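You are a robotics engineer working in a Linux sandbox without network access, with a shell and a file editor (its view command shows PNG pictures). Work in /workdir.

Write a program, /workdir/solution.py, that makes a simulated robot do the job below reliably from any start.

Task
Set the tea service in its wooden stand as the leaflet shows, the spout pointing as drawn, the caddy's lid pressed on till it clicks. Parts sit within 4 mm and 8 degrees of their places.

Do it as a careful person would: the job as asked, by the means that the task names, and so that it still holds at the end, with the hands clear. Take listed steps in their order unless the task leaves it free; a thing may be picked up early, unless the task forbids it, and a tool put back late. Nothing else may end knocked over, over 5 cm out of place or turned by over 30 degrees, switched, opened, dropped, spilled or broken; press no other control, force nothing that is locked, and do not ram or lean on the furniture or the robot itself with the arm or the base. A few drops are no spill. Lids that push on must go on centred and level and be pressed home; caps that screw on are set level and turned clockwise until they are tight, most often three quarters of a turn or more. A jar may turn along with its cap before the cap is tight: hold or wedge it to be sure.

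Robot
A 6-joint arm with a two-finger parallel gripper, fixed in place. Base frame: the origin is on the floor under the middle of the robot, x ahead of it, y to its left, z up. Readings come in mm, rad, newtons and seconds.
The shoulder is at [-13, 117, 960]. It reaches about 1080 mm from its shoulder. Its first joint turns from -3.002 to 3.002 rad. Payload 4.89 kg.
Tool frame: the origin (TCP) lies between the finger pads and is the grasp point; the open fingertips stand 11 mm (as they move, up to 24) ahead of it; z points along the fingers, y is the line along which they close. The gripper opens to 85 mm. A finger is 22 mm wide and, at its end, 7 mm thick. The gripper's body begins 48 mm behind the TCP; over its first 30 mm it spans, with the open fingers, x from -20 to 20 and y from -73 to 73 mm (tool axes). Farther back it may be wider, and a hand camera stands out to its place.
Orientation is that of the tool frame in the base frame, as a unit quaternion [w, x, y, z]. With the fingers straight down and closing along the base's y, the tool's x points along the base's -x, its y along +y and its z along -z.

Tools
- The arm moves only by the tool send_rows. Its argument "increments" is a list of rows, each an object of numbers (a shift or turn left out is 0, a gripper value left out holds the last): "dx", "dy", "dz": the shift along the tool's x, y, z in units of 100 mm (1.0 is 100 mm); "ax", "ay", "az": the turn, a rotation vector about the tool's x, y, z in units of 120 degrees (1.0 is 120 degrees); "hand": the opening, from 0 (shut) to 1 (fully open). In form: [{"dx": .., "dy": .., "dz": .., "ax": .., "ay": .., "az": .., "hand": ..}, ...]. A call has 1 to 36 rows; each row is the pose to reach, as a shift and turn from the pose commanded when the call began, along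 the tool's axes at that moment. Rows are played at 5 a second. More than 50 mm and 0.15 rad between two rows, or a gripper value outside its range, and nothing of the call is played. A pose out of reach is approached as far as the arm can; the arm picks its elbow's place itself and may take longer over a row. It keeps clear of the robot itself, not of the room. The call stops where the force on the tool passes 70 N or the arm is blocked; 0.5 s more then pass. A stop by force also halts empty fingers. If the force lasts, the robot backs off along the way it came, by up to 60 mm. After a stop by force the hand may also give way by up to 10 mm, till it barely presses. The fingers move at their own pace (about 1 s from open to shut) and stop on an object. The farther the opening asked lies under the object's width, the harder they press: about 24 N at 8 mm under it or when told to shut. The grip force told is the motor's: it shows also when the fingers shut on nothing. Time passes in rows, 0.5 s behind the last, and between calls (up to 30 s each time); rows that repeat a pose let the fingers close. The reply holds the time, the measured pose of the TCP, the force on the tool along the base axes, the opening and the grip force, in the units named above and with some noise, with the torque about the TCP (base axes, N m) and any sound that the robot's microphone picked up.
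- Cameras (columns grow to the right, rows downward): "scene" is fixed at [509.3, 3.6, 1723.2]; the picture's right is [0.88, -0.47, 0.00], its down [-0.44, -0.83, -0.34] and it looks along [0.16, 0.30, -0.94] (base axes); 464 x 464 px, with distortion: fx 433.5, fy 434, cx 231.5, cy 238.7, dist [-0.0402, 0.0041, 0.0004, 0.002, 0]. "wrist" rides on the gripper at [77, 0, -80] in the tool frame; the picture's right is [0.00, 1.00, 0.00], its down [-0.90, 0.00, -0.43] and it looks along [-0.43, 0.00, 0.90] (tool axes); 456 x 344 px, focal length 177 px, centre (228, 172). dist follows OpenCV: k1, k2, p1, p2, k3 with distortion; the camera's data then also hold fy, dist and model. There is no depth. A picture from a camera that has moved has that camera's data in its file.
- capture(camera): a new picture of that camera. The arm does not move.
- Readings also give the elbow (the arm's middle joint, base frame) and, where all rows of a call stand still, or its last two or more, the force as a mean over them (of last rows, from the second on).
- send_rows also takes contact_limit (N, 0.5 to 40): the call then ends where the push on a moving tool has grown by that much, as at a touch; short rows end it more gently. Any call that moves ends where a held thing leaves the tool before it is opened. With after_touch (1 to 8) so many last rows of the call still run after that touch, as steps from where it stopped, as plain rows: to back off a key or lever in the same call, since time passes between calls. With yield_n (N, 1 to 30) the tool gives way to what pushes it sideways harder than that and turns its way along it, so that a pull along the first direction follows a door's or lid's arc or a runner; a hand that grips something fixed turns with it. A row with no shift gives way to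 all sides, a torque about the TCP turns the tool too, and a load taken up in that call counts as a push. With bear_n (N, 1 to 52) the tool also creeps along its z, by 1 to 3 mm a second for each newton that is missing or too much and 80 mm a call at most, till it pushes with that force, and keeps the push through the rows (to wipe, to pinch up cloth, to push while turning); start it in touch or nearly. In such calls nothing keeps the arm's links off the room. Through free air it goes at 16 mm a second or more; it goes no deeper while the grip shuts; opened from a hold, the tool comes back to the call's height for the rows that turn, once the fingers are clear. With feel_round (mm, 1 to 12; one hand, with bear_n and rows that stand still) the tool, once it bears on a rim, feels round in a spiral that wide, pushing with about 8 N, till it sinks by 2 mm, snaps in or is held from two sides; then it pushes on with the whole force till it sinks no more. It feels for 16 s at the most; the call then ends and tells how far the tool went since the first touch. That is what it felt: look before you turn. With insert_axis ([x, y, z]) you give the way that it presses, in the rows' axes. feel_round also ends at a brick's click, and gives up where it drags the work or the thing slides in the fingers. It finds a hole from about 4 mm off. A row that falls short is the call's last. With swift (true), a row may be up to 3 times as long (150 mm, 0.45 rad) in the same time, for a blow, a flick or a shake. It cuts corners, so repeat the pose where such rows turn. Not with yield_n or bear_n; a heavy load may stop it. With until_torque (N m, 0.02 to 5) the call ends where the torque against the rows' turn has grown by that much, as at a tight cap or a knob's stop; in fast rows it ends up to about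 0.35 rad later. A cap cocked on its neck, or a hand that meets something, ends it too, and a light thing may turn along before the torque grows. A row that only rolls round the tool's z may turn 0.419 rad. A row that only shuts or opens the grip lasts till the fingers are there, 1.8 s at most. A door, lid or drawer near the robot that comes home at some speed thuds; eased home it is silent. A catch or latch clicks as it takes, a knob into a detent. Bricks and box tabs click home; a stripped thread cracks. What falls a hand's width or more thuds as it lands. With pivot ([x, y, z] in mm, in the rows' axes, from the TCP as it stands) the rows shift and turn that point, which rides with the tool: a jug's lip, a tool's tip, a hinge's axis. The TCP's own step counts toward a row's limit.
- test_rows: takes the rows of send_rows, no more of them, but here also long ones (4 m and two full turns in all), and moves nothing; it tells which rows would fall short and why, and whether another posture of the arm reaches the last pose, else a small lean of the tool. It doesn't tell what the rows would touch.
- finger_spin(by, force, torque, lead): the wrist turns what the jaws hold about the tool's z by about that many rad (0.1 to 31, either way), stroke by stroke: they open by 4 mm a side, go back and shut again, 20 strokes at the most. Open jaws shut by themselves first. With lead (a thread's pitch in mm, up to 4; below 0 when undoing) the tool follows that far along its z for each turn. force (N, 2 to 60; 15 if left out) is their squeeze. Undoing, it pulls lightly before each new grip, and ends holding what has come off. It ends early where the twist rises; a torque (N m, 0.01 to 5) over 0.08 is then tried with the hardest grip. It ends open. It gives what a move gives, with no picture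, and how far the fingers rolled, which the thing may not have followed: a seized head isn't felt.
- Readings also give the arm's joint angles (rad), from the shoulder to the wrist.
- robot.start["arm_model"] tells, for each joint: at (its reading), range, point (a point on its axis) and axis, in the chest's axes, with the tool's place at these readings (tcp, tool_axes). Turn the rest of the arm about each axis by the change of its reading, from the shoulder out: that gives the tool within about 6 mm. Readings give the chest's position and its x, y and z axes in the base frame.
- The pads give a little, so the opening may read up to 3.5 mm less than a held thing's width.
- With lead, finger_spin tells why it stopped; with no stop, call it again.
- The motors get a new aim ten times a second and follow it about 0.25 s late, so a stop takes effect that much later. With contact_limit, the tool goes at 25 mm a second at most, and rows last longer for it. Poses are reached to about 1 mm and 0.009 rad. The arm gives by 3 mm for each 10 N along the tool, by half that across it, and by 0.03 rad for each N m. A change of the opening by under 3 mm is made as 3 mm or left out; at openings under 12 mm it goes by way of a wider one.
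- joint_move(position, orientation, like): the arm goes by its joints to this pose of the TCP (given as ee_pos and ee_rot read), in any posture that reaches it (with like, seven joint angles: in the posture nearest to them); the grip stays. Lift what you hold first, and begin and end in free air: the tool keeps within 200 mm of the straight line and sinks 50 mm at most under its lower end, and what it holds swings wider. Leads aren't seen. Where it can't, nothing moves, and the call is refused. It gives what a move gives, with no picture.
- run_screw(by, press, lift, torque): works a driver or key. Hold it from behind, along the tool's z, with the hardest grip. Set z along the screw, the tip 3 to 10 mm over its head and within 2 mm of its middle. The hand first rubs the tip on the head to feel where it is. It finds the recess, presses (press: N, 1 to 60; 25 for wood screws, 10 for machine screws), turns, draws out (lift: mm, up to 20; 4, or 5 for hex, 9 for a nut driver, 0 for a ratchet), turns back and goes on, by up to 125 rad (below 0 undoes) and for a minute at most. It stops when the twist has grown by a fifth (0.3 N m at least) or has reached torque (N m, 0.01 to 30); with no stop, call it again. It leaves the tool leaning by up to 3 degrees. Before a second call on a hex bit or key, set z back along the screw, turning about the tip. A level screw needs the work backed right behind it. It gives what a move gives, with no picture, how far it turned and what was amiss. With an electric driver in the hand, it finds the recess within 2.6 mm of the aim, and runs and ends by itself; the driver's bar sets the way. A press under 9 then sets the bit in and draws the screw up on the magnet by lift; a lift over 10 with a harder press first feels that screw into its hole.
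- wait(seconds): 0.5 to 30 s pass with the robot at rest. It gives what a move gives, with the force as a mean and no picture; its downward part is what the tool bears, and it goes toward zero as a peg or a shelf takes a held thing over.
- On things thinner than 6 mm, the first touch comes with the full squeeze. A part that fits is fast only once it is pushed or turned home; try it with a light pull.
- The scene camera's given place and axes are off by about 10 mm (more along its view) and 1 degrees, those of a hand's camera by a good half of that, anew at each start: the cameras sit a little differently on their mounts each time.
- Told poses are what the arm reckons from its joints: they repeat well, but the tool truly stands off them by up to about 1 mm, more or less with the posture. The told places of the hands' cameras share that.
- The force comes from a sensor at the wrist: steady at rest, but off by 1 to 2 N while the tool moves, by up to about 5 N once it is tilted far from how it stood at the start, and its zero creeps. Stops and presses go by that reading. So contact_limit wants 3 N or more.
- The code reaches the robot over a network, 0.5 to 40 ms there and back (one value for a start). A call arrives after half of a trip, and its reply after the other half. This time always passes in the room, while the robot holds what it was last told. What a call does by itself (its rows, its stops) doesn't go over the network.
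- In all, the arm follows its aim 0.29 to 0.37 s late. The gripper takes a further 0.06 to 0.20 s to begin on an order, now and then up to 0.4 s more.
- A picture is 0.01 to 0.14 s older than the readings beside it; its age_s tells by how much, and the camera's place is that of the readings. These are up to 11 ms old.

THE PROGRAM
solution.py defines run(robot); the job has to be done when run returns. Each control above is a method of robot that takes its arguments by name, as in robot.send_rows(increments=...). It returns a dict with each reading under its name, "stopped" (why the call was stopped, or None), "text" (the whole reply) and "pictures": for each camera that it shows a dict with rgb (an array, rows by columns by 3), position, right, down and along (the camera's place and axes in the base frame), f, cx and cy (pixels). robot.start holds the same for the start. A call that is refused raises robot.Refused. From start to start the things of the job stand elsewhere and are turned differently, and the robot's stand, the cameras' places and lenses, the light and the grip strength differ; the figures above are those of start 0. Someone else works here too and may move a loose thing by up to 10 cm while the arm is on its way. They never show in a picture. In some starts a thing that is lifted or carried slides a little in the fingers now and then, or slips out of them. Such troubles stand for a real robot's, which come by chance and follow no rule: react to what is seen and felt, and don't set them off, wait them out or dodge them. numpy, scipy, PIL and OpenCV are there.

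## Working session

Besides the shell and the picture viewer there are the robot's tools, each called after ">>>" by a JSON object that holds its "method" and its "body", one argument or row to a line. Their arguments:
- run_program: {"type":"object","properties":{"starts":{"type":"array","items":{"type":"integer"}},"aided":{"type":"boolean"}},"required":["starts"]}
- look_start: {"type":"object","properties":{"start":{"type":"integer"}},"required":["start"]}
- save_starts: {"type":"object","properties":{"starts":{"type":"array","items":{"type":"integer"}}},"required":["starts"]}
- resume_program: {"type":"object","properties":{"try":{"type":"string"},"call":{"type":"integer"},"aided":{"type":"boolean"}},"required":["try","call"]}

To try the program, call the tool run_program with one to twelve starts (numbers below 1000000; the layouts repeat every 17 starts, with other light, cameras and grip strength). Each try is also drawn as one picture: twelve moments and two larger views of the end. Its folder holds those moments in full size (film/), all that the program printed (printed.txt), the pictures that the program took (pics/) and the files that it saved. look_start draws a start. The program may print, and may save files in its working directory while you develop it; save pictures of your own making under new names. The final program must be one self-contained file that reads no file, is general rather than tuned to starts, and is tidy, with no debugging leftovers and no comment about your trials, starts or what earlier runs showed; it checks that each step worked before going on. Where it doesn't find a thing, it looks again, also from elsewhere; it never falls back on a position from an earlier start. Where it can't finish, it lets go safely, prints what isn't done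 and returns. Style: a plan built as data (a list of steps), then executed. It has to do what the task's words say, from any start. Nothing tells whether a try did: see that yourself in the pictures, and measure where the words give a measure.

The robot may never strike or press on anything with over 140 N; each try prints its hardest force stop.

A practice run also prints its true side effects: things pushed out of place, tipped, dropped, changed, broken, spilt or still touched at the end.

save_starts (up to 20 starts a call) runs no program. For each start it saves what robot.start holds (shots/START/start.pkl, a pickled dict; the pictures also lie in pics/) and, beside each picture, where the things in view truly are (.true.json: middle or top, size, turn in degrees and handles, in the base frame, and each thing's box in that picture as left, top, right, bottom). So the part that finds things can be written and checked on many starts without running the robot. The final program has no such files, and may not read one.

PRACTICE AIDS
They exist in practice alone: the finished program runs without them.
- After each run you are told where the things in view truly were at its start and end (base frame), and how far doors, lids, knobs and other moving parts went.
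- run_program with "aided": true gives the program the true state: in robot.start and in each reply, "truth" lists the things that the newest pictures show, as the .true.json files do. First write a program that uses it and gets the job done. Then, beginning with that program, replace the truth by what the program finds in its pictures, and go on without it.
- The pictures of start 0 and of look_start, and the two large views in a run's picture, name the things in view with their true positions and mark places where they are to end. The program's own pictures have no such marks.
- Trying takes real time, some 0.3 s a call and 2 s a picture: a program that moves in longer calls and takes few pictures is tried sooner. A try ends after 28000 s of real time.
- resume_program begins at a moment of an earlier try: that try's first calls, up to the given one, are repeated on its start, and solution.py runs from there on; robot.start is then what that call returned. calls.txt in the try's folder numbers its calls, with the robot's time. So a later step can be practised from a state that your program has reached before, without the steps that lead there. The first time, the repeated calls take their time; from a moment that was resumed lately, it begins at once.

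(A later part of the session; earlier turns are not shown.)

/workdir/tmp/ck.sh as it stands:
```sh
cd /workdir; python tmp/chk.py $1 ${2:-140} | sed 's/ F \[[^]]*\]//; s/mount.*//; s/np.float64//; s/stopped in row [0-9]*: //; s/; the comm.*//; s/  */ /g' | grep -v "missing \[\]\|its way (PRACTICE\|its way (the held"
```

```bash
cd /workdir && ls && wc -l src/*.py && bash tmp/ck.sh 019 2>&1 | tail -40
```

```text
pics
runs
shots
solution.py
src
start0
tmp
  106 src/a_geometry.py
  214 src/b_shapes.py
   28 src/b_the_plan.py
  222 src/c_vision.py
  290 src/d_search.py
  133 src/e_arm.py
  156 src/f_planning.py
  188 src/g_scene.py
  232 src/h_job.py
   80 src/z_dev.py
 1649 total
== 019_start153 ('OK', (1.5)) calls 228 pics 75 robot time 517.2 cpu 177 snap@ {'bear_n': 16}
== 019_start154 ('OK', (1.4)) calls 254 pics 87 robot time 567.3 cpu 200 snap@ {'bear_n': 16}
 pitcher: it has moved
== 019_start155 ('OK', (1.7)) calls 229 pics 75 robot time 518.2 cpu 175 snap@ {'bear_n': 16}
== 019_start156 ('OK', (1.5)) calls 229 pics 75 robot time 509.1 cpu 171 snap@ {'bear_n': 22}
== 019_start157 ("BAD ['teapot lid [2.7 1.8 0. ] tilt 0 yaw 0']", (3.3)) calls 229 pics 75 robot time 504.7 cpu 173 snap@ {'bear_n': 22}
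== 019_start158 ('OK', (1.8)) calls 259 pics 89 robot time 577.5 cpu 187 snap@ {'bear_n': 22}
 caddy: it has moved
== 019_start159 ('OK', (2.0)) calls 229 pics 75 robot time 499.5 cpu 176 snap@ {'bear_n': 22}
== 019_start160 ('OK', (1.6)) calls 256 pics 87 robot time 573.0 cpu 198 snap@ {'bear_n': 28}
 teapot: it has moved
== 019_start161 ('OK', (2.3)) calls 228 pics 75 robot time 516.1 cpu 179 snap@ {'bear_n': 16}
```

```bash
cd /workdir && cat tmp/build.py && cat src/a_geometry.py src/b_shapes.py src/b_the_plan.py
```

```text
import glob,sys
fs=sorted(glob.glob('/workdir/src/[a-y]_*.py'))+(['/workdir/src/z_dev.py'] if 'dev' in sys.argv else [])
t='\n\n\n'.join(open(f).read().strip('\n') for f in fs)+'\n'
if len(sys.argv)>2: t=t.replace('_DROPS = 0.0','_DROPS = '+sys.argv[2])
open('/workdir/solution.py','w').write(t)
"""Sets the tea service in its wooden stand, in the order of the leaflet.

The hand camera is calibrated on the stand.  Every part is then found by fitting its
shape to several pictures, gripped, measured again in the hand, lowered into its place
by feel and checked there.  Lengths are in mm, poses are 4 x 4 matrices in the base frame.
"""
import copy
from collections import namedtuple
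from functools import lru_cache
from itertools import product

import cv2
import numpy as np
from scipy import ndimage
from scipy.optimize import linear_sum_assignment
from scipy.spatial.transform import Rotation

UP = np.array([0.0, 0.0, 1.0])


# ------------------------------------------------------------------ poses

def unit(v):
    v = np.asarray(v, float)
    return v / np.maximum(np.linalg.norm(v, axis=-1, keepdims=True), 1e-12)


def turn(vector):
    """The rotation matrix of a rotation vector."""
    return cv2.Rodrigues(np.asarray(vector, float))[0]


def turn_vector(matrix):
    return Rotation.from_matrix(matrix).as_rotvec()


def about_z(degrees):
    return turn(UP * np.radians(degrees))


def heading(degrees):
    return about_z(degrees)[:, 0]


def bearing(v):
    return float(np.degrees(np.arctan2(v[1], v[0])))


def wrap(degrees):
    return (degrees + 180.0) % 360.0 - 180.0


def tipped(degrees, toward):
    """The rotation that tips the vertical toward a bearing."""
    return turn(heading(toward + 90) * np.radians(degrees))


def angle_between(a, b):
    return float(np.degrees(np.arccos(np.clip(np.dot(a, b), -1, 1))))


def pose(place=(0, 0, 0), axes=None):
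    result = np.eye(4)
    result[:3, 3] = place
    if axes is not None:
        result[:3, :3] = axes
    return result


def inverse(p):
    return pose(-p[:3, :3].T @ p[:3, 3], p[:3, :3].T)


def carry(p, points):
    """Points given in the frame p, in the frame that p is given in."""
    return np.asarray(points, float) @ p[:3, :3].T + p[:3, 3]


def shifted(p, by):
    return pose(p[:3, 3] + by, p[:3, :3])


def tilt_of(p):
    return angle_between(p[:3, 2], UP)


def levelled(p):
    """The pose p stood upright by the shortest turn."""
    return pose(p[:3, 3], tipped(-tilt_of(p), bearing(p[:3, 2])) @ p[:3, :3])


def middle_of(body):
    return carry(body.pose, body.shape.middle)


def moved(body, before):
    """About how far a body's rim has gone from an earlier pose."""
    turning = np.linalg.norm(turn_vector(body.pose[:3, :3] @ before.pose[:3, :3].T))
    return np.linalg.norm(middle_of(body) - middle_of(before)) + 0.6 * turning * body.shape.span


def circle(count):
    a = (np.arange(count) + 0.5) * 2 * np.pi / count
    return np.stack([np.cos(a), np.sin(a), np.zeros(count)], 1)


# ------------------------------------------------------------------ shapes

(NOTHING, GLAZE, RIM, WHITE, CLAY, HOLLOW, LACQUER, TEA, GOLD, GILT, STEEL, SHEEN, MESH,
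 WALNUT, POCKET, FELT, BOARD) = range(17)

Edges = namedtuple("Edges", "points across before beyond")


class Solid:
    """A turned part.  Its profile runs from the foot's middle up the outside and down
    the inside, as (radius, height, material of the next face); tubes are lines of
    (x, height, radius) for a spout or a handle."""

    def __init__(self, profile, tubes=()):
        rows = np.array(profile, float)
        self.r, self.z = rows[:, 0], rows[:, 1]
        self.radius, self.height = self.r.max(), self.z.max()
        self.middle, self.keyed = UP * self.height / 2, bool(tubes)
        dr, dz = np.diff(self.r), np.diff(self.z)
        self.normals = unit(np.stack([dz, -dr], 1))
        self.rise = np.where(dz == 0, 0.01, dz)
        self.slope = dr / self.rise
        beads, runs = [np.zeros((0, 3))], [np.zeros((0, 3))]
        for tube in map(np.array, tubes):
            for a, b in zip(tube[:-1], tube[1:]):
                beads.append(np.linspace(a, b, int(np.linalg.norm(b - a) / 2.5) + 2)[1:])
                runs.append(np.tile(unit([b[0] - a[0], 0, b[1] - a[1]]), (len(beads[-1]), 1)))
        beads, self.bead_runs = np.vstack(beads), np.vstack(runs)
        self.beads = np.stack([beads[:, 0], 0 * beads[:, 0], beads[:, 1]], 1)
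        self.bead_radii = beads[:, 2]
        self.materials = np.concatenate([rows[:-1, 2], [rows[1, 2]] * len(beads), [NOTHING]]).astype(int)
        self.span = max(np.hypot(self.r, self.z - self.height / 2).max(),
                        (np.linalg.norm(self.beads - self.middle, axis=1) + self.bead_radii).max(initial=0))
        self.outside = np.vstack([rows[:self.z.argmax() + 1, :2], [0, self.height]])
        rings = [circle(20) * r + UP * z for a, b in zip(self.outside[:-1], self.outside[1:])
                 for r, z in np.linspace(a, b, int(np.linalg.norm(b - a) / 16) + 2)[1:] if r > 0]
        self.skin = np.vstack(rings + [self.beads + d * self.bead_radii[:, None] for d in (UP, -UP)])

    def cast(self, eye, rays):
        """How far unit rays from the eye go, and the material that they meet."""
        at_eye = self.r[:-1] + self.slope * (eye[2] - self.z[:-1])
        grow = rays[:, 2:] * self.slope
        a = (rays[:, :2] ** 2).sum(1, keepdims=True) - grow ** 2
        b = (rays[:, :2] @ eye[:2])[:, None] - grow * at_eye
        with np.errstate(all="ignore"):
            root = np.sqrt(b * b - a * (eye[:2] @ eye[:2] - at_eye ** 2))
            both = np.stack([(-b - root) / a, (-b + root) / a])
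            share = (eye[2] + both * rays[:, 2:] - self.z[:-1]) / self.rise
            depth = np.where((share >= 0) & (share <= 1) & (both > 0), both, np.inf).min(0)
            if len(self.beads):
                offset = self.beads - eye
                along = rays @ offset.T
                half = np.sqrt(along ** 2 - (offset ** 2).sum(1) + self.bead_radii ** 2)
                depth = np.hstack([depth, np.where(half > 0, along - half, np.inf)])
        nearest = depth.min(1)
        return nearest, self.materials[np.where(np.isfinite(nearest), depth.argmin(1), -1)]

    def lines(self, eye, spacing):
        """Points of rings and outlines, with their directions and outward normals."""
        for i in np.flatnonzero(self.r[1:-1] > 0) + 1:
            ring = circle(int(np.clip(2 * np.pi * self.r[i] / spacing, 8, 64)))
            n = unit(self.normals[i - 1] + self.normals[i])
            yield ring * self.r[i] + UP * self.z[i], ring[:, [1, 0, 2]] * [-1, 1, 0], ring * n[0] + UP * n[1]
        away, toward = np.hypot(eye[0], eye[1]), np.arctan2(eye[1], eye[0])
        for i, (nr, nz) in enumerate(self.normals):
            cosine = (nr * self.r[i] + nz * (self.z[i] - eye[2])) / (max(nr, 1e-9) * away + 1e-9)
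            count = int(round(np.hypot(self.r[i + 1] - self.r[i], self.rise[i]) / spacing))
            if abs(cosine) < 1 and count:
                share = (np.arange(count)[:, None] + 0.5) / count
                for a in (toward - np.arccos(cosine), toward + np.arccos(cosine)):
                    out = np.array([np.cos(a), np.sin(a), 0])
                    run = out * (self.r[i + 1] - self.r[i]) + UP * self.rise[i]
                    yield (out * self.r[i] + UP * self.z[i] + share * run,
                           np.tile(run, (count, 1)), np.tile(out * nr + UP * nz, (count, 1)))
        if len(self.beads):
            out = unit(np.cross(self.bead_runs, self.beads - eye))
            for side in (out, -out):
                yield self.beads + side * self.bead_radii[:, None], self.bead_runs, side

    def distance(self, points):
        """How far points are from the part, taken as filled."""
        r, z = np.hypot(points[:, 0], points[:, 1]), points[:, 2]
        offset, run = np.column_stack([r, z])[:, None] - self.outside[:-1], np.diff(self.outside, axis=0)
        share = np.clip((offset * run).sum(2) / ((run ** 2).sum(1) + 1e-9), 0, 1)
        result = np.linalg.norm(offset - share[..., None] * run, axis=2).min(1)
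        result[r < np.interp(z, self.outside[:, 1], self.outside[:, 0], 0, 0)] *= -1
        for bead, radius in zip(self.beads[::2], self.bead_radii[::2]):
            result = np.minimum(result, np.linalg.norm(points - bead, axis=-1) - radius)
        return result

    def top(self, spots):
        """About how high a thing rests that falls on the part at these spots."""
        return np.where(np.linalg.norm(spots, axis=-1) < 0.85 * self.radius, self.height - 7, -np.inf)


class Slab:
    """A flat block with round pockets (x, y, radius); its origin is the middle of its top."""

    def __init__(self, size, material, pockets=(), depth=0.0):
        self.size, self.material, self.depth = np.array(size, float), material, depth
        self.pockets = np.array(pockets, float).reshape(-1, 3)
        self.middle = -UP * self.size[2] / 2
        self.span = np.linalg.norm(self.size) / 2

    def cast(self, eye, rays):
        with np.errstate(all="ignore"):
            walls = np.stack([(self.middle + s * self.size / 2 - eye) / rays for s in (-1, 1)])
            enter, leave = walls.min(0).max(1), walls.max(0).min(1)
            hit = (enter < leave) & (enter > 0)
            depth, material = np.where(hit, enter, np.inf), np.where(hit, self.material, NOTHING)
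            to_top, to_floor = -eye[2] / rays[:, 2], (-self.depth - eye[2]) / rays[:, 2]
            level = (rays[:, :2] ** 2).sum(1)
            for x, y, radius in self.pockets:
                offset = np.array([x, y]) - eye[:2]
                along = rays[:, :2] @ offset / level
                half = np.sqrt(along ** 2 - (offset @ offset - radius ** 2) / level)
                inside = hit & (np.abs(to_top - along) < half)
                depth = np.where(inside, np.minimum(to_floor, along + half), depth)
                material = np.where(inside, np.where(to_floor < along + half, FELT, POCKET), material)
        return depth, material

    def lines(self, eye, spacing):
        corners = np.array([[1, 1, 0], [-1, 1, 0], [-1, -1, 0], [1, -1, 0]]) * self.size / 2
        for a, b in zip(corners, np.roll(corners, -1, 0)):
            points = np.linspace(a, b, int(np.linalg.norm(b - a) / spacing / 2) + 3)[1:-1]
            run, out = np.tile(b - a, (len(points), 1)), np.tile(unit(a + b), (len(points), 1))
            yield points, run, unit(out + UP)
            if len(self.pockets):
                yield points - UP * self.size[2], run, out
        for x, y, radius in self.pockets:
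            ring = circle(int(np.clip(2 * np.pi * radius / spacing, 8, 40)))
            for drop in (0, self.depth):
                yield ring * radius + [x, y, -drop], ring[:, [1, 0, 2]] * [-1, 1, 0], unit(UP - ring)

    def distance(self, points):
        return (np.abs(points - self.middle) - self.size / 2).max(-1)

    def top(self, spots):
        sunk = (np.linalg.norm(spots[..., None, :] - self.pockets[:, :2], axis=-1) < self.pockets[:, 2]).any(-1)
        return np.where((np.abs(spots) < self.size[:2] / 2).all(-1), -self.depth * sunk, -np.inf)


def visible_edges(shape, eye, pixel):
    """The edges of a shape that show from the eye, a pixel being so many mm wide there."""
    points, runs, normals = map(np.vstack, zip(*shape.lines(eye, 2.5 * pixel)))
    sight = points + 0.2 * normals - eye
    seen = shape.cast(eye, unit(sight))[0] > np.linalg.norm(sight, axis=1) - 0.05
    points, runs = points[seen], runs[seen]
    across = unit(np.cross(runs, points - eye))
    offsets = np.array([-0.25, 0.25, -1.2, 1.2])[:, None, None] * pixel
    depth, material = shape.cast(eye, unit(points + offsets * across - eye).reshape(-1, 3))
    depth, material = np.minimum(depth, 1e4).reshape(4, -1), material.reshape(4, -1)
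    keep = (material[0] != material[1]) | (np.abs(depth[0] - depth[1]) > 8)
    flip = depth[0] > depth[1]
    across[flip] *= -1
    before = np.where(flip, material[3], material[2])
    beyond = np.where(flip, material[2], material[3])
    return Edges(points[keep], across[keep], before[keep], beyond[keep])


POCKETS = {"teapot": (-66, 33, 37), "pitcher": (36, 36, 27.9), "caddy": (103.1, 36, 24),
           "cup 1": (-102, -50, 22.5), "cup 2": (-34, -50, 22.5),
           "cup 3": (34, -50, 22.5), "cup 4": (102, -50, 22.5)}
STAND = Slab((280, 170, 32), WALNUT, list(POCKETS.values()), depth=16)
TRAY = Slab((600, 310, 9), BOARD)

SHAPES = {
    "teapot": Solid([(0, 0, CLAY), (31, 0, CLAY), (34.8, 4.5, CLAY), (35.7, 30, CLAY), (33.8, 37.5, CLAY),
                     (24.8, 52.6, CLAY), (22, 53, HOLLOW), (32, 29, HOLLOW), (31, 4, HOLLOW), (0, 4, HOLLOW)],
                    [[(-35, 28, 6.8), (-44, 32, 6), (-50.5, 37.5, 5.3), (-56, 49, 4)],
                     [(33, 44.5, 3.2), (47, 47, 3.2), (52.5, 44.5, 3.2), (55, 37, 3.2), (53, 29.5, 3.2),
                      (48, 26, 3.2), (35, 24.5, 3.2)]]),
    "teapot lid": Solid([(0, 0, CLAY), (21.2, 0, CLAY), (21.2, 7.3, CLAY), (26.6, 7.3, CLAY), (26.7, 10.8, CLAY),
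                         (9, 16.4, CLAY), (4.5, 16.5, CLAY), (4.5, 20, CLAY), (8, 20.5, CLAY), (7.7, 28, CLAY),
                         (0, 29, CLAY)]),
    "pitcher": Solid([(0, 0, GLAZE), (23, 0, GLAZE), (25.9, 3.5, GLAZE), (27.3, 62.2, RIM), (24.4, 62.2, WHITE),
                      (23, 4, WHITE), (0, 4, WHITE)]),
    "strainer": Solid([(0, 0, STEEL), (14.8, 0, STEEL), (22.7, 20, STEEL), (28.7, 20, STEEL), (29, 29.3, SHEEN),
                       (26, 29.5, STEEL), (19.5, 20, MESH), (13.2, 2.5, SHEEN), (0, 2.5, SHEEN)]),
    "caddy": Solid([(0, 0, LACQUER), (22.6, 0, LACQUER), (22.8, 62, LACQUER), (19.6, 62, HOLLOW), (20, 49.5, TEA),
                    (0, 49.5, TEA)]),
    "caddy lid": Solid([(0, 0, GOLD), (19.3, 0, GOLD), (19.5, 6, GOLD), (23, 6, GOLD), (23, 18, GILT),
                        (0, 18.2, GILT)]),
    "cup": Solid([(0, 0, GLAZE), (17.3, 0, GLAZE), (19.9, 3.8, GLAZE), (22.7, 38, RIM), (20.5, 38.2, WHITE),
                  (17.5, 4, WHITE), (0, 4, WHITE)]),
}


def fingertip(gap):
    """How far the fingertips stand ahead of the TCP at an opening."""
    return 57.15 * np.sqrt(1 - ((gap / 2 - 5.3) / 57.15) ** 2) - 32.4


def hand_boxes(gap):
    """The hand as boxes (low corner, high corner) in the tool frame: first the fingers'
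    pads, backs and links, then the palm, the camera, its counterpart and the wrist."""
    inner, tip = gap / 2, fingertip(gap)
    boxes = []
    for low, high in [((-11, inner, tip - 37.5), (11, inner + 7, tip)),
                      ((-8, inner + 7, tip - 45), (8, inner + 13.5, tip - 6)),
                      ((-19, inner - 2, tip - 60), (19, inner + 31, tip - 43)),
                      ((-19, 10, -90), (19, min(inner + 45, 73), tip - 60))]:
        boxes += [(low, high), ((low[0], -high[1], low[2]), (high[0], -low[1], high[2]))]
    return np.array(boxes + [((-20, -40, -98), (20, 40, -48)), ((58, -15, -112), (98, 15, -79)),
                             ((-54, -17, -118), (-30, 17, -79)), ((-38, -38, -240), (38, 38, -98))], float)


def box_points(low, high, spacing):
    """Points on the faces of a box."""
    grid = np.stack(np.meshgrid(*[np.linspace(a, b, int((b - a) / spacing) + 2) for a, b in zip(low, high)]), -1)
    points = grid.reshape(-1, 3)
    return points[(np.isclose(points, low) | np.isclose(points, high)).any(1)]


# ------------------------------------------------------------------ the plan

# A step: the part, what it goes on, its foot's place there, how deep it goes in, and whether it must click.
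Step = namedtuple("Step", "part base seat depth clicks", defaults=(False,))


def in_pocket(part):
    return Step(part, "stand", (*POCKETS[part][:2], -STAND.depth), STAND.depth)


def on_rim(part, base, depth, **options):
    return Step(part, base, (0, 0, SHAPES[base].height - depth), depth, **options)


PLAN = [
    in_pocket("teapot"),
    on_rim("teapot lid", "teapot", 7.3),
    in_pocket("pitcher"),
    on_rim("strainer", "pitcher", 20),
    in_pocket("caddy"),
    on_rim("caddy lid", "caddy", 6, clicks=True),
    in_pocket("cup 1"),
    in_pocket("cup 2"),
    in_pocket("cup 3"),
    in_pocket("cup 4"),
]
STEPS = {step.part: step for step in PLAN}
PARTS = {step.part: step.part.rstrip(" 1234") for step in PLAN}
```

```bash
cd /workdir && cat src/c_vision.py src/d_search.py
```

```text
# ------------------------------------------------------------------ pictures

# Each material's hues, log(red / green) and log(blue / green), as strokes: from, to, width, share.
FELT_HUE = np.array([0.2, -0.69])
NEUTRAL = (-0.02, -0.02, 0.05, -0.15, 0.035)
CELADON = [(-0.24, -0.17, 0.1, -0.5, 0.05, 0.8), (-0.1, -0.12, -0.1, -0.35, 0.05, 0.2)]
HUES = {
    NOTHING: [(-0.17, 0.07, -0.05, -0.03, 0.03, 0.85), (0.0, -0.06, 0.09, -0.2, 0.035, 0.15)],
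    GLAZE: CELADON,
    RIM: CELADON,
    WHITE: [(0.02, -0.1, 0.06, -0.22, 0.035, 0.9), (-0.1, -0.2, 0.12, -0.3, 0.05, 0.1)],
    CLAY: [(0.4, -0.24, 0.78, -0.55, 0.065, 1.0)],
    HOLLOW: [(0.5, -0.35, 1.0, -0.7, 0.15, 0.6), (0.8, -0.2, 1.6, -0.4, 0.2, 0.4)],
    LACQUER: [(0.85, -0.55, 1.9, -0.8, 0.2, 0.9), (0.35, -0.2, 0.8, -0.7, 0.12, 0.1)],
    TEA: [(-0.04, -0.26, 0.05, -0.26, 0.05, 0.9), (0.05, -0.26, 0.6, -0.35, 0.06, 0.1)],
    GOLD: [(0.48, -1.0, 0.55, -1.9, 0.1, 0.8), (0.25, -0.8, 0.3, -1.4, 0.1, 0.2)],
    GILT: [(0.3, -1.2, 0.2, -0.95, 0.07, 0.7), (0.2, -0.95, 0.0, -0.45, 0.05, 0.18), (0, -0.45, 0, -0.03, 0.03, 0.12)],
    STEEL: [NEUTRAL + (0.8,), (0.1, -0.25, 0.32, -0.7, 0.05, 0.2)],
    SHEEN: [NEUTRAL + (1.0,)],
    MESH: [NEUTRAL + (1.0,)],
    WALNUT: [(0.1, -0.08, 0.5, -0.38, 0.045, 0.75), (0.45, -0.45, 0.5, -0.9, 0.08, 0.25)],
    POCKET: [(0.42, -0.5, 0.48, -1.1, 0.1, 0.7), (0.2, -0.7, 0.45, -0.3, 0.08, 0.3)],
    FELT: [(0.19, -0.68, 0.24, -0.72, 0.04, 1.0)],
    BOARD: [(0.17, -0.38, 0.29, -0.56, 0.03, 1.0)],
}
HUE_LOW, HUE_STEP, HUE_CELLS = np.array([-0.6, -2.0]), 0.02, 128
BRIGHTNESS = np.array([10, 16, 25, 40, 70, 140])
SHADES = {CLAY: (0.3, 0.5, 1, 1, 1, 1), HOLLOW: (6, 2.5, 1, 0.5, 0.15, 0.1)}


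def hue_table():
    """Log likelihood of each material, by brightness (dark hues are noisy, hollows are dark) and hue."""
    hues = HUE_LOW + HUE_STEP * (np.indices((HUE_CELLS, HUE_CELLS)).transpose(1, 2, 0) + 0.5)
    table = np.full((len(BRIGHTNESS), HUE_CELLS, HUE_CELLS, len(HUES)), 0.15)
    for material, strokes in HUES.items():
        for *ends, width, share in strokes:
            start, run = np.array(ends[:2]), np.subtract(ends[2:], ends[:2])
            nearest = start + np.clip((hues - start) @ run / (run @ run), 0, 1)[..., None] * run
            spread = np.hypot(width, 1.5 / BRIGHTNESS)[:, None, None]
            area = 2 * np.pi * spread ** 2 + 2.5 * spread * np.linalg.norm(run)
            table[..., material] += share / area * np.exp(-0.5 * ((hues - nearest) ** 2).sum(2) / spread ** 2)
        table[..., material] *= np.reshape(SHADES.get(material, 1), (-1, 1, 1))
    return np.log(table).astype(np.float32)


HUE_TABLE = hue_table()


class Mount:
    """What has been learnt about the hand camera: its offset from the told pose, and its colour cast."""

    def __init__(self):
        self.error = np.zeros(6)
        self.cast = np.zeros(2)

    @property
    def offset(self):
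        return pose(self.error[:3], turn(self.error[3:]))


class View:
    """A picture of the hand camera, prepared for fitting shapes to it."""

    def __init__(self, picture, mount, tool, gap):
        self.rgb, self.mount, self.tool, self.gap = picture["rgb"], mount, tool, gap
        axes = np.array([picture["right"], picture["down"], picture["along"]], float).T
        self.told = pose(picture["position"], Rotation.from_matrix(axes).as_matrix())
        self.focal = float(picture["f"])
        self.centre = np.array([picture["cx"], picture["cy"]]) - 0.5
        smooth = cv2.GaussianBlur(self.rgb.astype(np.float32), (0, 0), 0.7)
        grey = smooth.mean(2)
        self.signal = np.dstack([grey, 1.2 * (smooth[..., 0] - smooth[..., 1]), 0.8 * (smooth[..., 2] - smooth[..., 1])])
        self.level = cv2.GaussianBlur(grey, (0, 0), 2.0) + 20
        self.hue = np.log(smooth[..., [0, 2]] + 4) - np.log(smooth[..., 1:2] + 4)
        self.shade = np.digitize(grey, BRIGHTNESS[1:] * 0.8).astype(np.uint8)
        self.free = self.unhidden()
        gx, gy = (cv2.Sobel(self.signal, -1, k, 1 - k) / (8 * self.level[..., None]) for k in (1, 0))
        grain = np.dstack([(a * b).sum(2) for a, b in ((gx, gx), (gx, gy), (gy, gy))]) * self.free[..., None]
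        grain = cv2.GaussianBlur(grain, (0, 0), 0.9)
        self.grain = grain / (grain[..., :1] + grain[..., 2:] + 0.04 ** 2)

    @property
    def pose(self):
        return self.told @ self.mount.offset

    def from_hand(self):
        """The same view, with poses counted in the tool frame."""
        view = copy.copy(self)
        view.told, view.tool = inverse(self.tool) @ self.told, pose()
        return view

    def project(self, points):
        local = carry(inverse(self.pose), points)
        return local[..., :2] / np.maximum(local[..., 2:], 1.0) * self.focal + self.centre

    def rays(self, pixels):
        flat = (pixels - self.centre) / self.focal
        return unit(np.column_stack([flat, np.ones(len(flat))])) @ self.pose[:3, :3].T

    def likelihood(self, rows, columns):
        """The log likelihood of every material at these pixels."""
        cell = np.clip((self.hue[rows, columns] - self.mount.cast - HUE_LOW) / HUE_STEP, 0, HUE_CELLS - 1).astype(int)
        return HUE_TABLE[self.shade[rows, columns], cell[..., 0], cell[..., 1]]

    def unhidden(self):
        """The part of the picture that the hand doesn't cover."""
        free = np.zeros(self.rgb.shape[:2], np.uint8)
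        free[2:-2, 2:-2] = 1
        margin = 1.5 if self.mount.error.any() else 7.0
        for low, high in hand_boxes(self.gap)[:9]:
            corners = box_points(np.maximum(low, -80) - margin, high + margin, 1e3)
            outline = cv2.convexHull(np.int32(self.project(carry(self.tool, corners)).round()))
            cv2.fillConvexPoly(free, outline, 0)
        return free.astype(np.float32)


def sample(image, pixels):
    """The picture's values at rows of pixels (any number of rows, by any number of columns)."""
    return cv2.remap(image, np.float32(pixels), None, cv2.INTER_LINEAR, borderMode=cv2.BORDER_REPLICATE)


Body = namedtuple("Body", "shape pose")


def hidden(eye, points, others):
    """Which points lie behind other bodies."""
    result = np.zeros(len(points), bool)
    far = np.linalg.norm(points - eye, axis=1)
    rays = (points - eye) / far[:, None]
    for shape, place in others:
        offset = carry(place, shape.middle) - eye
        near = np.flatnonzero(offset @ offset - (rays @ offset) ** 2 < shape.span ** 2)
        if len(near):
            depth = shape.cast(carry(inverse(place), eye), rays[near] @ place[:3, :3])[0]
            result[near[depth < far[near] - 2]] = True
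    return result


class Outline:
    """The edges of a body in one view."""

    def __init__(self, view, body, others=()):
        eye = view.pose[:3, 3]
        local = carry(inverse(body.pose), eye)
        edges = visible_edges(body.shape, local, np.linalg.norm(local - body.shape.middle) / view.focal)
        points = carry(body.pose, edges.points)
        keep = (points - eye) @ view.pose[:3, 2] > 20
        if keep.any():
            keep &= (sample(view.free, view.project(points)[None])[0] > 0.99) & ~hidden(eye, points, others)
        self.view, self.edges = view, Edges(*(column[keep] for column in edges))
        self.count = int(keep.sum())

    def place(self, body_pose):
        """The edge points in the room and in the picture, and the edges' normals there."""
        points = carry(body_pose, self.edges.points)
        axes = self.view.pose[:3, :3]
        normals = unit((self.edges.across @ body_pose[:3, :3].T @ axes)[:, :2])
        return points, self.view.project(points), normals

    def evidence(self, pixels, normals, steps):
        """How much the picture looks like each edge, at steps along its normal (0 to 1)."""
        view = self.view
        line = pixels[:, None] + steps[None, :, None] * normals[:, None]
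        along = (normals[:, ::-1] * [-1, 1])[:, None]
        change = sum(sample(view.signal, line + 0.6 * normals[:, None] + k * along)
                     - sample(view.signal, line - 0.6 * normals[:, None] + k * along) for k in (-1, 0, 1)) / 3
        strength = np.linalg.norm(change, axis=2) / sample(view.level, line) * (sample(view.free, line) > 0.99)
        return strength

    def hold(self, body_pose, shifts):
        """For each shift of the body: roughly how well the picture bears out its edges (0 to 1)."""
        points, _, normals = self.place(body_pose)
        x, y = normals.T
        grain = sample(self.view.grain, self.view.project(points + shifts[:, None]))
        return (grain * np.column_stack([x * x, 2 * x * y, y * y])).sum(2).mean(1)

    def matches(self, body_pose, width):
        """For each edge: how far the picture's edge lies from it, in pixels, and a weight."""
        points, pixels, normals = self.place(body_pose)
        steps = np.arange(-2.5 * width - 1, 2.5 * width + 1.01, 0.5)
        strength = self.evidence(pixels, normals, steps)
        left, mid, right = strength[:, :-2], strength[:, 1:-1], strength[:, 2:]
        peaks = (mid > left) & (mid >= right)
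        where = steps[1:-1] + 0.25 * (right - left) / np.maximum(2 * mid - left - right, 1e-6) * peaks
        weight = peaks * mid ** 2 / (mid ** 2 + 0.08 ** 2) * np.exp(-0.5 * (where / width) ** 2)
        total = weight.sum(1)
        return points, normals, (weight * where).sum(1) / (total + 1e-6), total / (total + 0.15)


def fit(body, views, others=(), widths=(3, 2, 1.4, 1, 0.7), stiffness=(0,) * 6, anchor=None, mount=None):
    """Moves a body till its edges lie on those of the views.  stiffness (shift, then turn)
    ties it to the anchor pose; with a mount, the camera's offset is fitted too."""
    shape, place = body
    anchor = place if anchor is None else anchor
    tie = np.diag(np.concatenate([stiffness, [0.03] * 3, [5e3] * 3]))
    damping = np.diag([0.05] * 3 + [20.0] * 3 + ([0] * 6 if mount else [1e12] * 6))
    for width in widths:
        outlines = [o for o in (Outline(v, Body(shape, place), others) for v in views) if o.count > 5]
        for _ in range(3):
            middle = carry(place, shape.middle)
            drift = np.concatenate([middle - carry(anchor, shape.middle),
                                    turn_vector(place[:3, :3] @ anchor[:3, :3].T),
                                    mount.error if mount else np.zeros(6)])
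            normal, pull = tie + damping, -tie @ drift
            for outline in outlines:
                camera = outline.view.pose
                points, normals, offsets, weights = outline.matches(place, width)
                local = carry(inverse(camera), points)
                slope = np.column_stack([normals, -(normals * local[:, :2]).sum(1) / local[:, 2]])
                slope *= outline.view.focal / local[:, 2:]
                world = slope @ camera[:3, :3].T
                rows = np.hstack([world, np.cross(points - middle, world), -slope, -np.cross(local, slope)])
                normal = normal + rows.T @ (rows * weights[:, None])
                pull = pull + rows.T @ (offsets * weights)
            step = np.linalg.solve(normal, pull)
            axes = turn(step[3:6]) @ place[:3, :3]
            place = pose(middle + step[:3] - axes @ shape.middle, axes)
            if mount:
                mount.error = mount.error + step[6:]
    return Body(shape, place)


# ------------------------------------------------------------------ finding things

LEVEL = (0, 0, 0, 1e9, 1e9, 0)
LOOSE = (0.02, 0.02, 0.3, 30, 30, 30)
IN_PADS = (1, 300, 1, 1e5, 5e2, 2e3)

# The materials that give each part away; the parts are looked for in this order, the plainest to see first.
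TELLING = {"teapot": [CLAY, HOLLOW], "pitcher": [GLAZE, WHITE], "teapot lid": [CLAY], "cup": [GLAZE, WHITE],
           "caddy": [LACQUER], "caddy lid": [GOLD, GILT], "strainer": [STEEL, SHEEN]}


def support(body, views, others=()):
    """The share of a body's edges that the views bear out."""
    outlines = [o for o in (Outline(v, body, others) for v in views) if o.count > 5]
    weights = [o.matches(body.pose, 0.7)[3] for o in outlines]
    return float(np.concatenate(weights).mean()) if weights else 0.0


def ground_grid(middle, half, cell, height):
    """Points of a level square, as an array of x by y by 3."""
    steps = np.arange(-half, half + cell / 2, cell)
    x, y = np.meshgrid(middle[0] + steps, middle[1] + steps, indexing="ij")
    return np.dstack([x, y, np.full(x.shape, height)])


def find_stand(view, heights):
    """Matches the pattern of the pockets at every turn and height; gives the match and the stand."""
    cell, best = 5.0, (-1.0, None)
    yellow = -view.hue[..., 0] - view.hue[..., 1]
    spots = ground_grid((0, 0), 165, cell, 0)
    patterns = []
    for degrees in range(0, 360, 4):
        local = spots @ about_z(degrees)
        inside = (np.abs(local[..., :2]) < STAND.size[:2] / 2 - 3).all(2)
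        felt = (np.linalg.norm(local[..., None, :2] - STAND.pockets[:, :2], axis=3) < STAND.pockets[:, 2] - 2).any(2)
        pattern = (felt - felt[inside].mean()) * inside
        patterns.append((degrees, np.float32(pattern / np.linalg.norm(pattern)), np.float32(inside)))
    for height in heights:
        grid = ground_grid(view.pose[:2, 3] + [150, 0], 600, cell, height)
        pixels = view.project(grid)
        seen = sample(view.free, pixels)
        picture = np.clip(sample(yellow, pixels), -0.3, 0.6) * seen
        for degrees, pattern, inside in patterns:
            match, total, squares = (cv2.matchTemplate(image, kernel, cv2.TM_CCORR) for image, kernel in
                                     ((picture, pattern), (picture, inside), (picture ** 2, inside)))
            match /= np.sqrt(np.maximum(squares - total ** 2 / inside.sum(), 0) + 4)
            at = np.unravel_index(match.argmax(), match.shape)
            if match[at] > best[0]:
                best = float(match[at]), Body(STAND, pose(grid[tuple(np.add(at, len(spots) // 2))], about_z(degrees)))
    return best


def colour_cast(stand, views):
    """The camera's colour cast, from the felt in the empty pockets."""
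    floors = carry(stand.pose, np.vstack([circle(8) * r / 3 + [x, y, -STAND.depth] for x, y, r in STAND.pockets]))
    hues = []
    for view in views:
        eye, pixels = view.pose[:3, 3], view.project(floors)[None]
        clear = (sample(view.free, pixels)[0] > 0.99) & ~hidden(eye, floors, [stand])
        hues.append(sample(view.hue, pixels)[0][clear])
    return np.median(np.vstack(hues), 0) - FELT_HUE


def find_tray(stand, views):
    """The board under the stand, where it covers most of its colour; its y axis points away from the robot."""
    cell, height = 4.0, stand.pose[2, 3] - STAND.size[2]
    grid = ground_grid(stand.pose[:2, 3], 600, cell, height)
    votes, count = np.zeros(grid.shape[:2], np.float32), 0.5
    for view in views:
        odds = view.likelihood(slice(None), slice(None))
        pixels = view.project(grid)
        seen = sample(view.free, pixels)
        votes += seen * sample(np.clip(odds[..., BOARD] - odds[..., NOTHING], -2, 2), pixels)
        count = count + seen
    spots, best = ground_grid((0, 0), 340, cell, 0), (-np.inf, None)
    for degrees in bearing(stand.pose[:3, 3]) + np.arange(-180, 0, 2):
        pattern = np.float32((np.abs((spots @ about_z(degrees))[..., :2]) < TRAY.size[:2] / 2).all(2))
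        match = cv2.matchTemplate(votes / count, pattern, cv2.TM_CCORR)
        at = np.unravel_index(match.argmax(), match.shape)
        if match[at] > best[0]:
            best = match[at], Body(TRAY, pose(grid[tuple(np.add(at, len(spots) // 2))], about_z(degrees)))
    return fit(best[1], views, [stand], widths=(4, 3, 2, 1.4, 1), stiffness=(0, 0, 1e6, 1e9, 1e9, 0))


class Patch:
    """Around a point: how much better each material explains a view than the known bodies do."""

    def __init__(self, view, middle, radius, known, stride=1):
        self.view, self.stride = view, stride
        eye, size = view.pose[:3, 3], np.array(view.free.shape[::-1])
        self.distance = np.linalg.norm(middle - eye)
        box = view.project(middle + box_points([-radius] * 3, [radius] * 3, 1e4))
        self.corner = np.clip(box.min(0), 0, size - 2).astype(int)
        end = np.clip(box.max(0), self.corner + 2, size).astype(int)
        rows, columns = np.mgrid[self.corner[1]:end[1]:stride, self.corner[0]:end[0]:stride]
        rays = view.rays(np.column_stack([columns.ravel(), rows.ravel()]))
        depth, material = np.full(len(rays), np.inf), np.full(len(rays), NOTHING)
        for shape, place in known:
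            offset = carry(place, shape.middle) - eye
            near = np.flatnonzero(offset @ offset - (rays @ offset) ** 2 < shape.span ** 2)
            far, met = shape.cast(carry(inverse(place), eye), rays[near] @ place[:3, :3])
            closer = far < depth[near]
            depth[near[closer]], material[near[closer]] = far[closer], met[closer]
        odds = view.likelihood(rows, columns)
        odds = np.clip(odds - np.take_along_axis(odds, material.reshape(rows.shape + (1,)), 2), -3, 3)
        self.odds = np.pad(odds * view.free[rows, columns, None], ((1, 1), (1, 1), (0, 0)))
        self.depth = np.pad(depth.reshape(rows.shape) * view.free[rows, columns].clip(1e-9), 1)
        self.depth[1:-1, 1:-1][view.free[rows, columns] == 0] = 0

    def at(self, points):
        """The cells that points fall into, and which of the points show."""
        cells = np.clip((self.view.project(points) - self.corner) / self.stride + 1.5,
                        0, np.array(self.depth.shape[::-1]) - 1).astype(int)
        rows, columns = cells[..., 1], cells[..., 0]
        return rows, columns, self.depth[rows, columns] > np.linalg.norm(points - self.view.pose[:3, 3], axis=-1) - 8

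    def gain(self, body, shifts):
        """For each shift of a body: the area that it explains, and the area that shows."""
        shape, place = body
        eye = carry(inverse(place), self.view.pose[:3, 3])
        sight = unit(shape.middle - eye)
        right = unit(np.cross(sight, [0.3, 0.5, 0.81]))
        step = shape.radius / (7 if len(shifts) > 1 else 16)
        grid = ground_grid((0, 0), shape.span * 1.1, step, 0).reshape(-1, 3)
        rays = unit(shape.middle + grid[:, :1] * right + grid[:, 1:2] * np.cross(sight, right) - eye)
        depth, material = shape.cast(eye, rays)
        met = material != NOTHING
        rows, columns, shows = self.at(carry(place, eye + rays[met] * depth[met, None]) + shifts[:, None])
        cell = (step * self.distance / np.linalg.norm(middle_of(body) + shifts - self.view.pose[:3, 3], axis=1)) ** 2
        return (self.odds[rows, columns, material[met]] * shows).sum(1) * cell / 3, shows.sum(1) * cell


class Ground:
    """The heights of the known things around a point, their edges cut back so that near fits sink in."""

    def __init__(self, middle, half, known, cell=2.0):
        self.grid, self.cell = ground_grid(middle, half, cell, 0), cell
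        tops = [place[2, 3] + shape.top(carry(inverse(levelled(place)), self.grid)[..., :2]) for shape, place in known]
        table = known[0].pose[2, 3] - TRAY.size[2]
        self.grid[..., 2] = ndimage.minimum_filter(np.max(tops, 0).clip(table), 3)

    def rests(self, shape, axes, spots):
        """Where the middle of a shape so turned comes to rest over each of the spots."""
        skin = (shape.skin - shape.middle) @ axes.T
        cells = (spots[:, None, :2] + skin[:, :2] - self.grid[0, 0, :2]) / self.cell + 0.5
        cells = cells.astype(int).clip(0, len(self.grid) - 1)
        return np.column_stack([spots[:, :2], (self.grid[cells[..., 0], cells[..., 1], 2] - skin[:, 2]).max(1)])


def attitudes(shape):
    """The ways that a part may stand, lean or lie."""
    leans = {0: 1, 20: 4} if shape.keyed else {0: 1, 20: 8, 40: 10, 58: 14, 87: 15, 136: 10, 180: 1}
    return [tipped(lean, 360 * i / count) @ about_z(spout) for lean, count in leans.items() for i in range(count)
            for spout in range(0, 360, 20 if shape.keyed else 360)]


class Sighting(namedtuple("Sighting", "body gain colour edges area")):
    @property
    def score(self):
        return self.colour + 2 * self.edges

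    @property
    def sure(self):
        coloured = self.colour > 0.12 or self.body.shape is SHAPES["strainer"]
        return self.edges > 0.56 and self.score > 1.3 and coloured


def judge(body, views, known, patches=None):
    """How well a body agrees with the views, in colour and in edges."""
    patches = patches or [Patch(v, middle_of(body), body.shape.span, known) for v in views]
    gain, area = np.sum([p.gain(body, np.zeros((1, 3))) for p in patches], 0)[:, 0]
    edges = support(body, views, known)
    return Sighting(body, (gain + 2 * area * (edges - 0.4)) / len(views), gain / max(area, 300), edges, area / len(views))


def best_views(views, point, count):
    """The nearest views that show the surroundings of a point."""
    around = point + circle(12) * 35

    def merit(view):
        return sample(view.free, view.project(around)[None]).mean() ** 3 / np.linalg.norm(point - view.pose[:3, 3])

    ranked = sorted(views, key=merit, reverse=True)[:count]
    return [v for v in ranked if merit(v) > 0.25 * merit(ranked[0])] or ranked[:1]


def ranked(trials, patches):
    """The bodies of the trials (a body and shifts to try), each at its best shift, the likeliest first."""
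    scored = []
    for body, shifts in trials:
        gains = np.zeros(len(shifts))
        for patch in patches:
            outline, (gain, area) = Outline(patch.view, body), patch.gain(body, shifts)
            gains += gain + (2 * area * (outline.hold(body.pose, shifts) - 0.4) if outline.count > 5 else 0)
        scored.append((gains.max(), Body(body.shape, shifted(body.pose, shifts[gains.argmax()]))))
    return [body for _, body in sorted(scored, key=lambda item: -item[0])]


def sinking(body, tray):
    """How deep a body would reach into the tray or the table."""
    skin = carry(inverse(tray.pose) @ body.pose, body.shape.skin)
    return -min(TRAY.distance(skin).min(), skin[:, 2].min() + TRAY.size[2], 0)


def search_part(kind, spot, views, known, guesses=(), reach=15):
    """The pose of a part near a spot that agrees best with the views; known begins with the tray and the stand."""
    shape = SHAPES[kind]
    ground, spots = Ground(spot, shape.span + reach + 4, known), ground_grid(spot, reach, 3, 0).reshape(-1, 3)
    rests = [(axes, ground.rests(shape, axes, spots)) for axes in attitudes(shape)]
    heights = np.hstack([middles[:, 2] for _, middles in rests] + [middle_of(body)[2] for body in guesses])
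    middle = np.array([spot[0], spot[1], (heights.max() + heights.min()) / 2])
    patches = [Patch(v, middle, shape.span + max(reach, np.ptp(heights) / 2), known) for v in views]
    trials = ranked([(Body(shape, pose(middles.mean(0) - axes @ shape.middle, axes)), middles - middles.mean(0))
                     for axes, middles in rests], patches)
    upright = next(body for body in trials if tilt_of(body.pose) < 1)

    def refined(body):
        return judge(fit(body, views, known, (2.5, 1.6, 1, 0.7), LOOSE), views, known, patches)

    def merit(sighting):
        return sighting.gain - 0.06 * sighting.area * max(0.0, sinking(sighting.body, known[0]) - 2)

    best = max(map(refined, [*guesses, upright] + [body for body in trials[:5] if body is not upright]), key=merit)
    if shape.keyed:
        turns = [best.body.pose @ pose(axes=about_z(degrees)) for degrees in (0, -12, 12, 168, 180, 192)]
        best = max([best] + [refined(Body(shape, place)) for place in turns], key=merit)
    return best


def search_hold(before, pivot, view, known):
    """The pose of a held part, which may have slid and swung between the pads; all in the tool frame."""
    patches = [Patch(view, middle_of(before), before.shape.span + 15, known)]
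    shifts = ground_grid((0, 0), 14, 1.4, 0).reshape(-1, 3)[:, [0, 2, 1]]
    swung = [(Body(before.shape, pose(pivot, turn([0, swing, 0])) @ shifted(before.pose, -pivot)), shifts)
             for swing in np.linspace(-0.42, 0.42, 13)]
    trials = ranked(swung[6:7], patches) + ranked(swung, patches)[:7]
    kept, slid, *rest = [judge(fit(body, [view], known, (1.6, 1.2, 1, 0.7, 0.7), IN_PADS), [view], known, patches)
                         for body in [before] + trials]
    return max([(kept.score + 0.22, kept), (slid.score + 0.1, slid)] + [(s.score, s) for s in rest],
               key=lambda option: option[0])[1]


def stood_up(sighting, views, known):
    """The part as standing level, unless the views tell clearly that it leans."""
    body = sighting.body
    if tilt_of(body.pose) > 12:
        return body
    level = fit(Body(body.shape, levelled(body.pose)), views, known, (1.4, 1, 0.7), LEVEL)
    return level if judge(level, views, known).score > sighting.score - 0.2 else body


def likely_spots(kind, views, known, margin):
    """Spots up to a margin around the tray where a part's colour, or any round thing, is not explained yet."""
    shape, cell, tray, half = SHAPES[kind], 4.0, known[0], TRAY.size[0] / 2 + margin + 40
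    grid = Ground(tray.pose[:2, 3], half, known[:2], cell).grid + shape.middle
    blur = 0.45 * shape.radius / cell
    colour, curves, seen = 0, 0, 0.7
    for view in views:
        patch = Patch(view, tray.pose[:3, 3], half + 80, known, stride=2)
        rows, columns, shows = patch.at(grid)
        colour += ndimage.gaussian_filter(patch.odds[..., TELLING[kind]].max(2)[rows, columns].clip(0) * shows, blur)
        grain = sample(view.grain, view.project(grid)) * shows[..., None]
        xx, xy, yy = cv2.split(cv2.GaussianBlur(grain, (0, 0), 1.2 * blur))
        curves += xx + yy - np.hypot(xx - yy, 2 * xy)
        seen += ndimage.gaussian_filter(1.0 * shows, blur)
    heat = (colour / seen + 0.5) * (curves / seen + 0.02)
    local = carry(inverse(tray.pose), grid)[..., :2]
    heat *= ((np.abs(local) - TRAY.size[:2] / 2).max(2) < margin) & (local[..., 1] < TRAY.size[1] / 2 + 130)
    for body in known[2:]:
        heat[np.linalg.norm(grid - middle_of(body), axis=2) < body.shape.radius + 8] = 0
    peaks = np.argwhere((heat == ndimage.maximum_filter(heat, 9)) & (heat > 0.15 * heat.max()))
    return [grid[tuple(at)] for at in sorted(peaks, key=lambda at: -heat[tuple(at)])[:9]]


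def clash(a, b):
    """Whether two parts would be in each other, and not just one on the other's rim."""
    room = min(other.shape.distance(carry(inverse(other.pose), np.vstack([carry(one.pose, one.shape.skin), middle_of(one)]))).min()
               for one, other in ((a, b), (b, a)))
    return room < -7 and abs(middle_of(a)[2] - middle_of(b)[2]) < 22


def find_parts(kind, count, views, known, margin):
    """Up to so many parts of a kind that the views show, the surest first."""
    sightings = [search_part(kind, spot, best_views(views, spot, 4), known)
                 for spot in likely_spots(kind, views, known, margin)]
    found = []
    for sighting in sorted(sightings, key=lambda s: -s.gain):
        if sighting.sure and not any(clash(sighting.body, body) for body in known[2:] + found):
            found.append(sighting.body)
    return found[:count]
```

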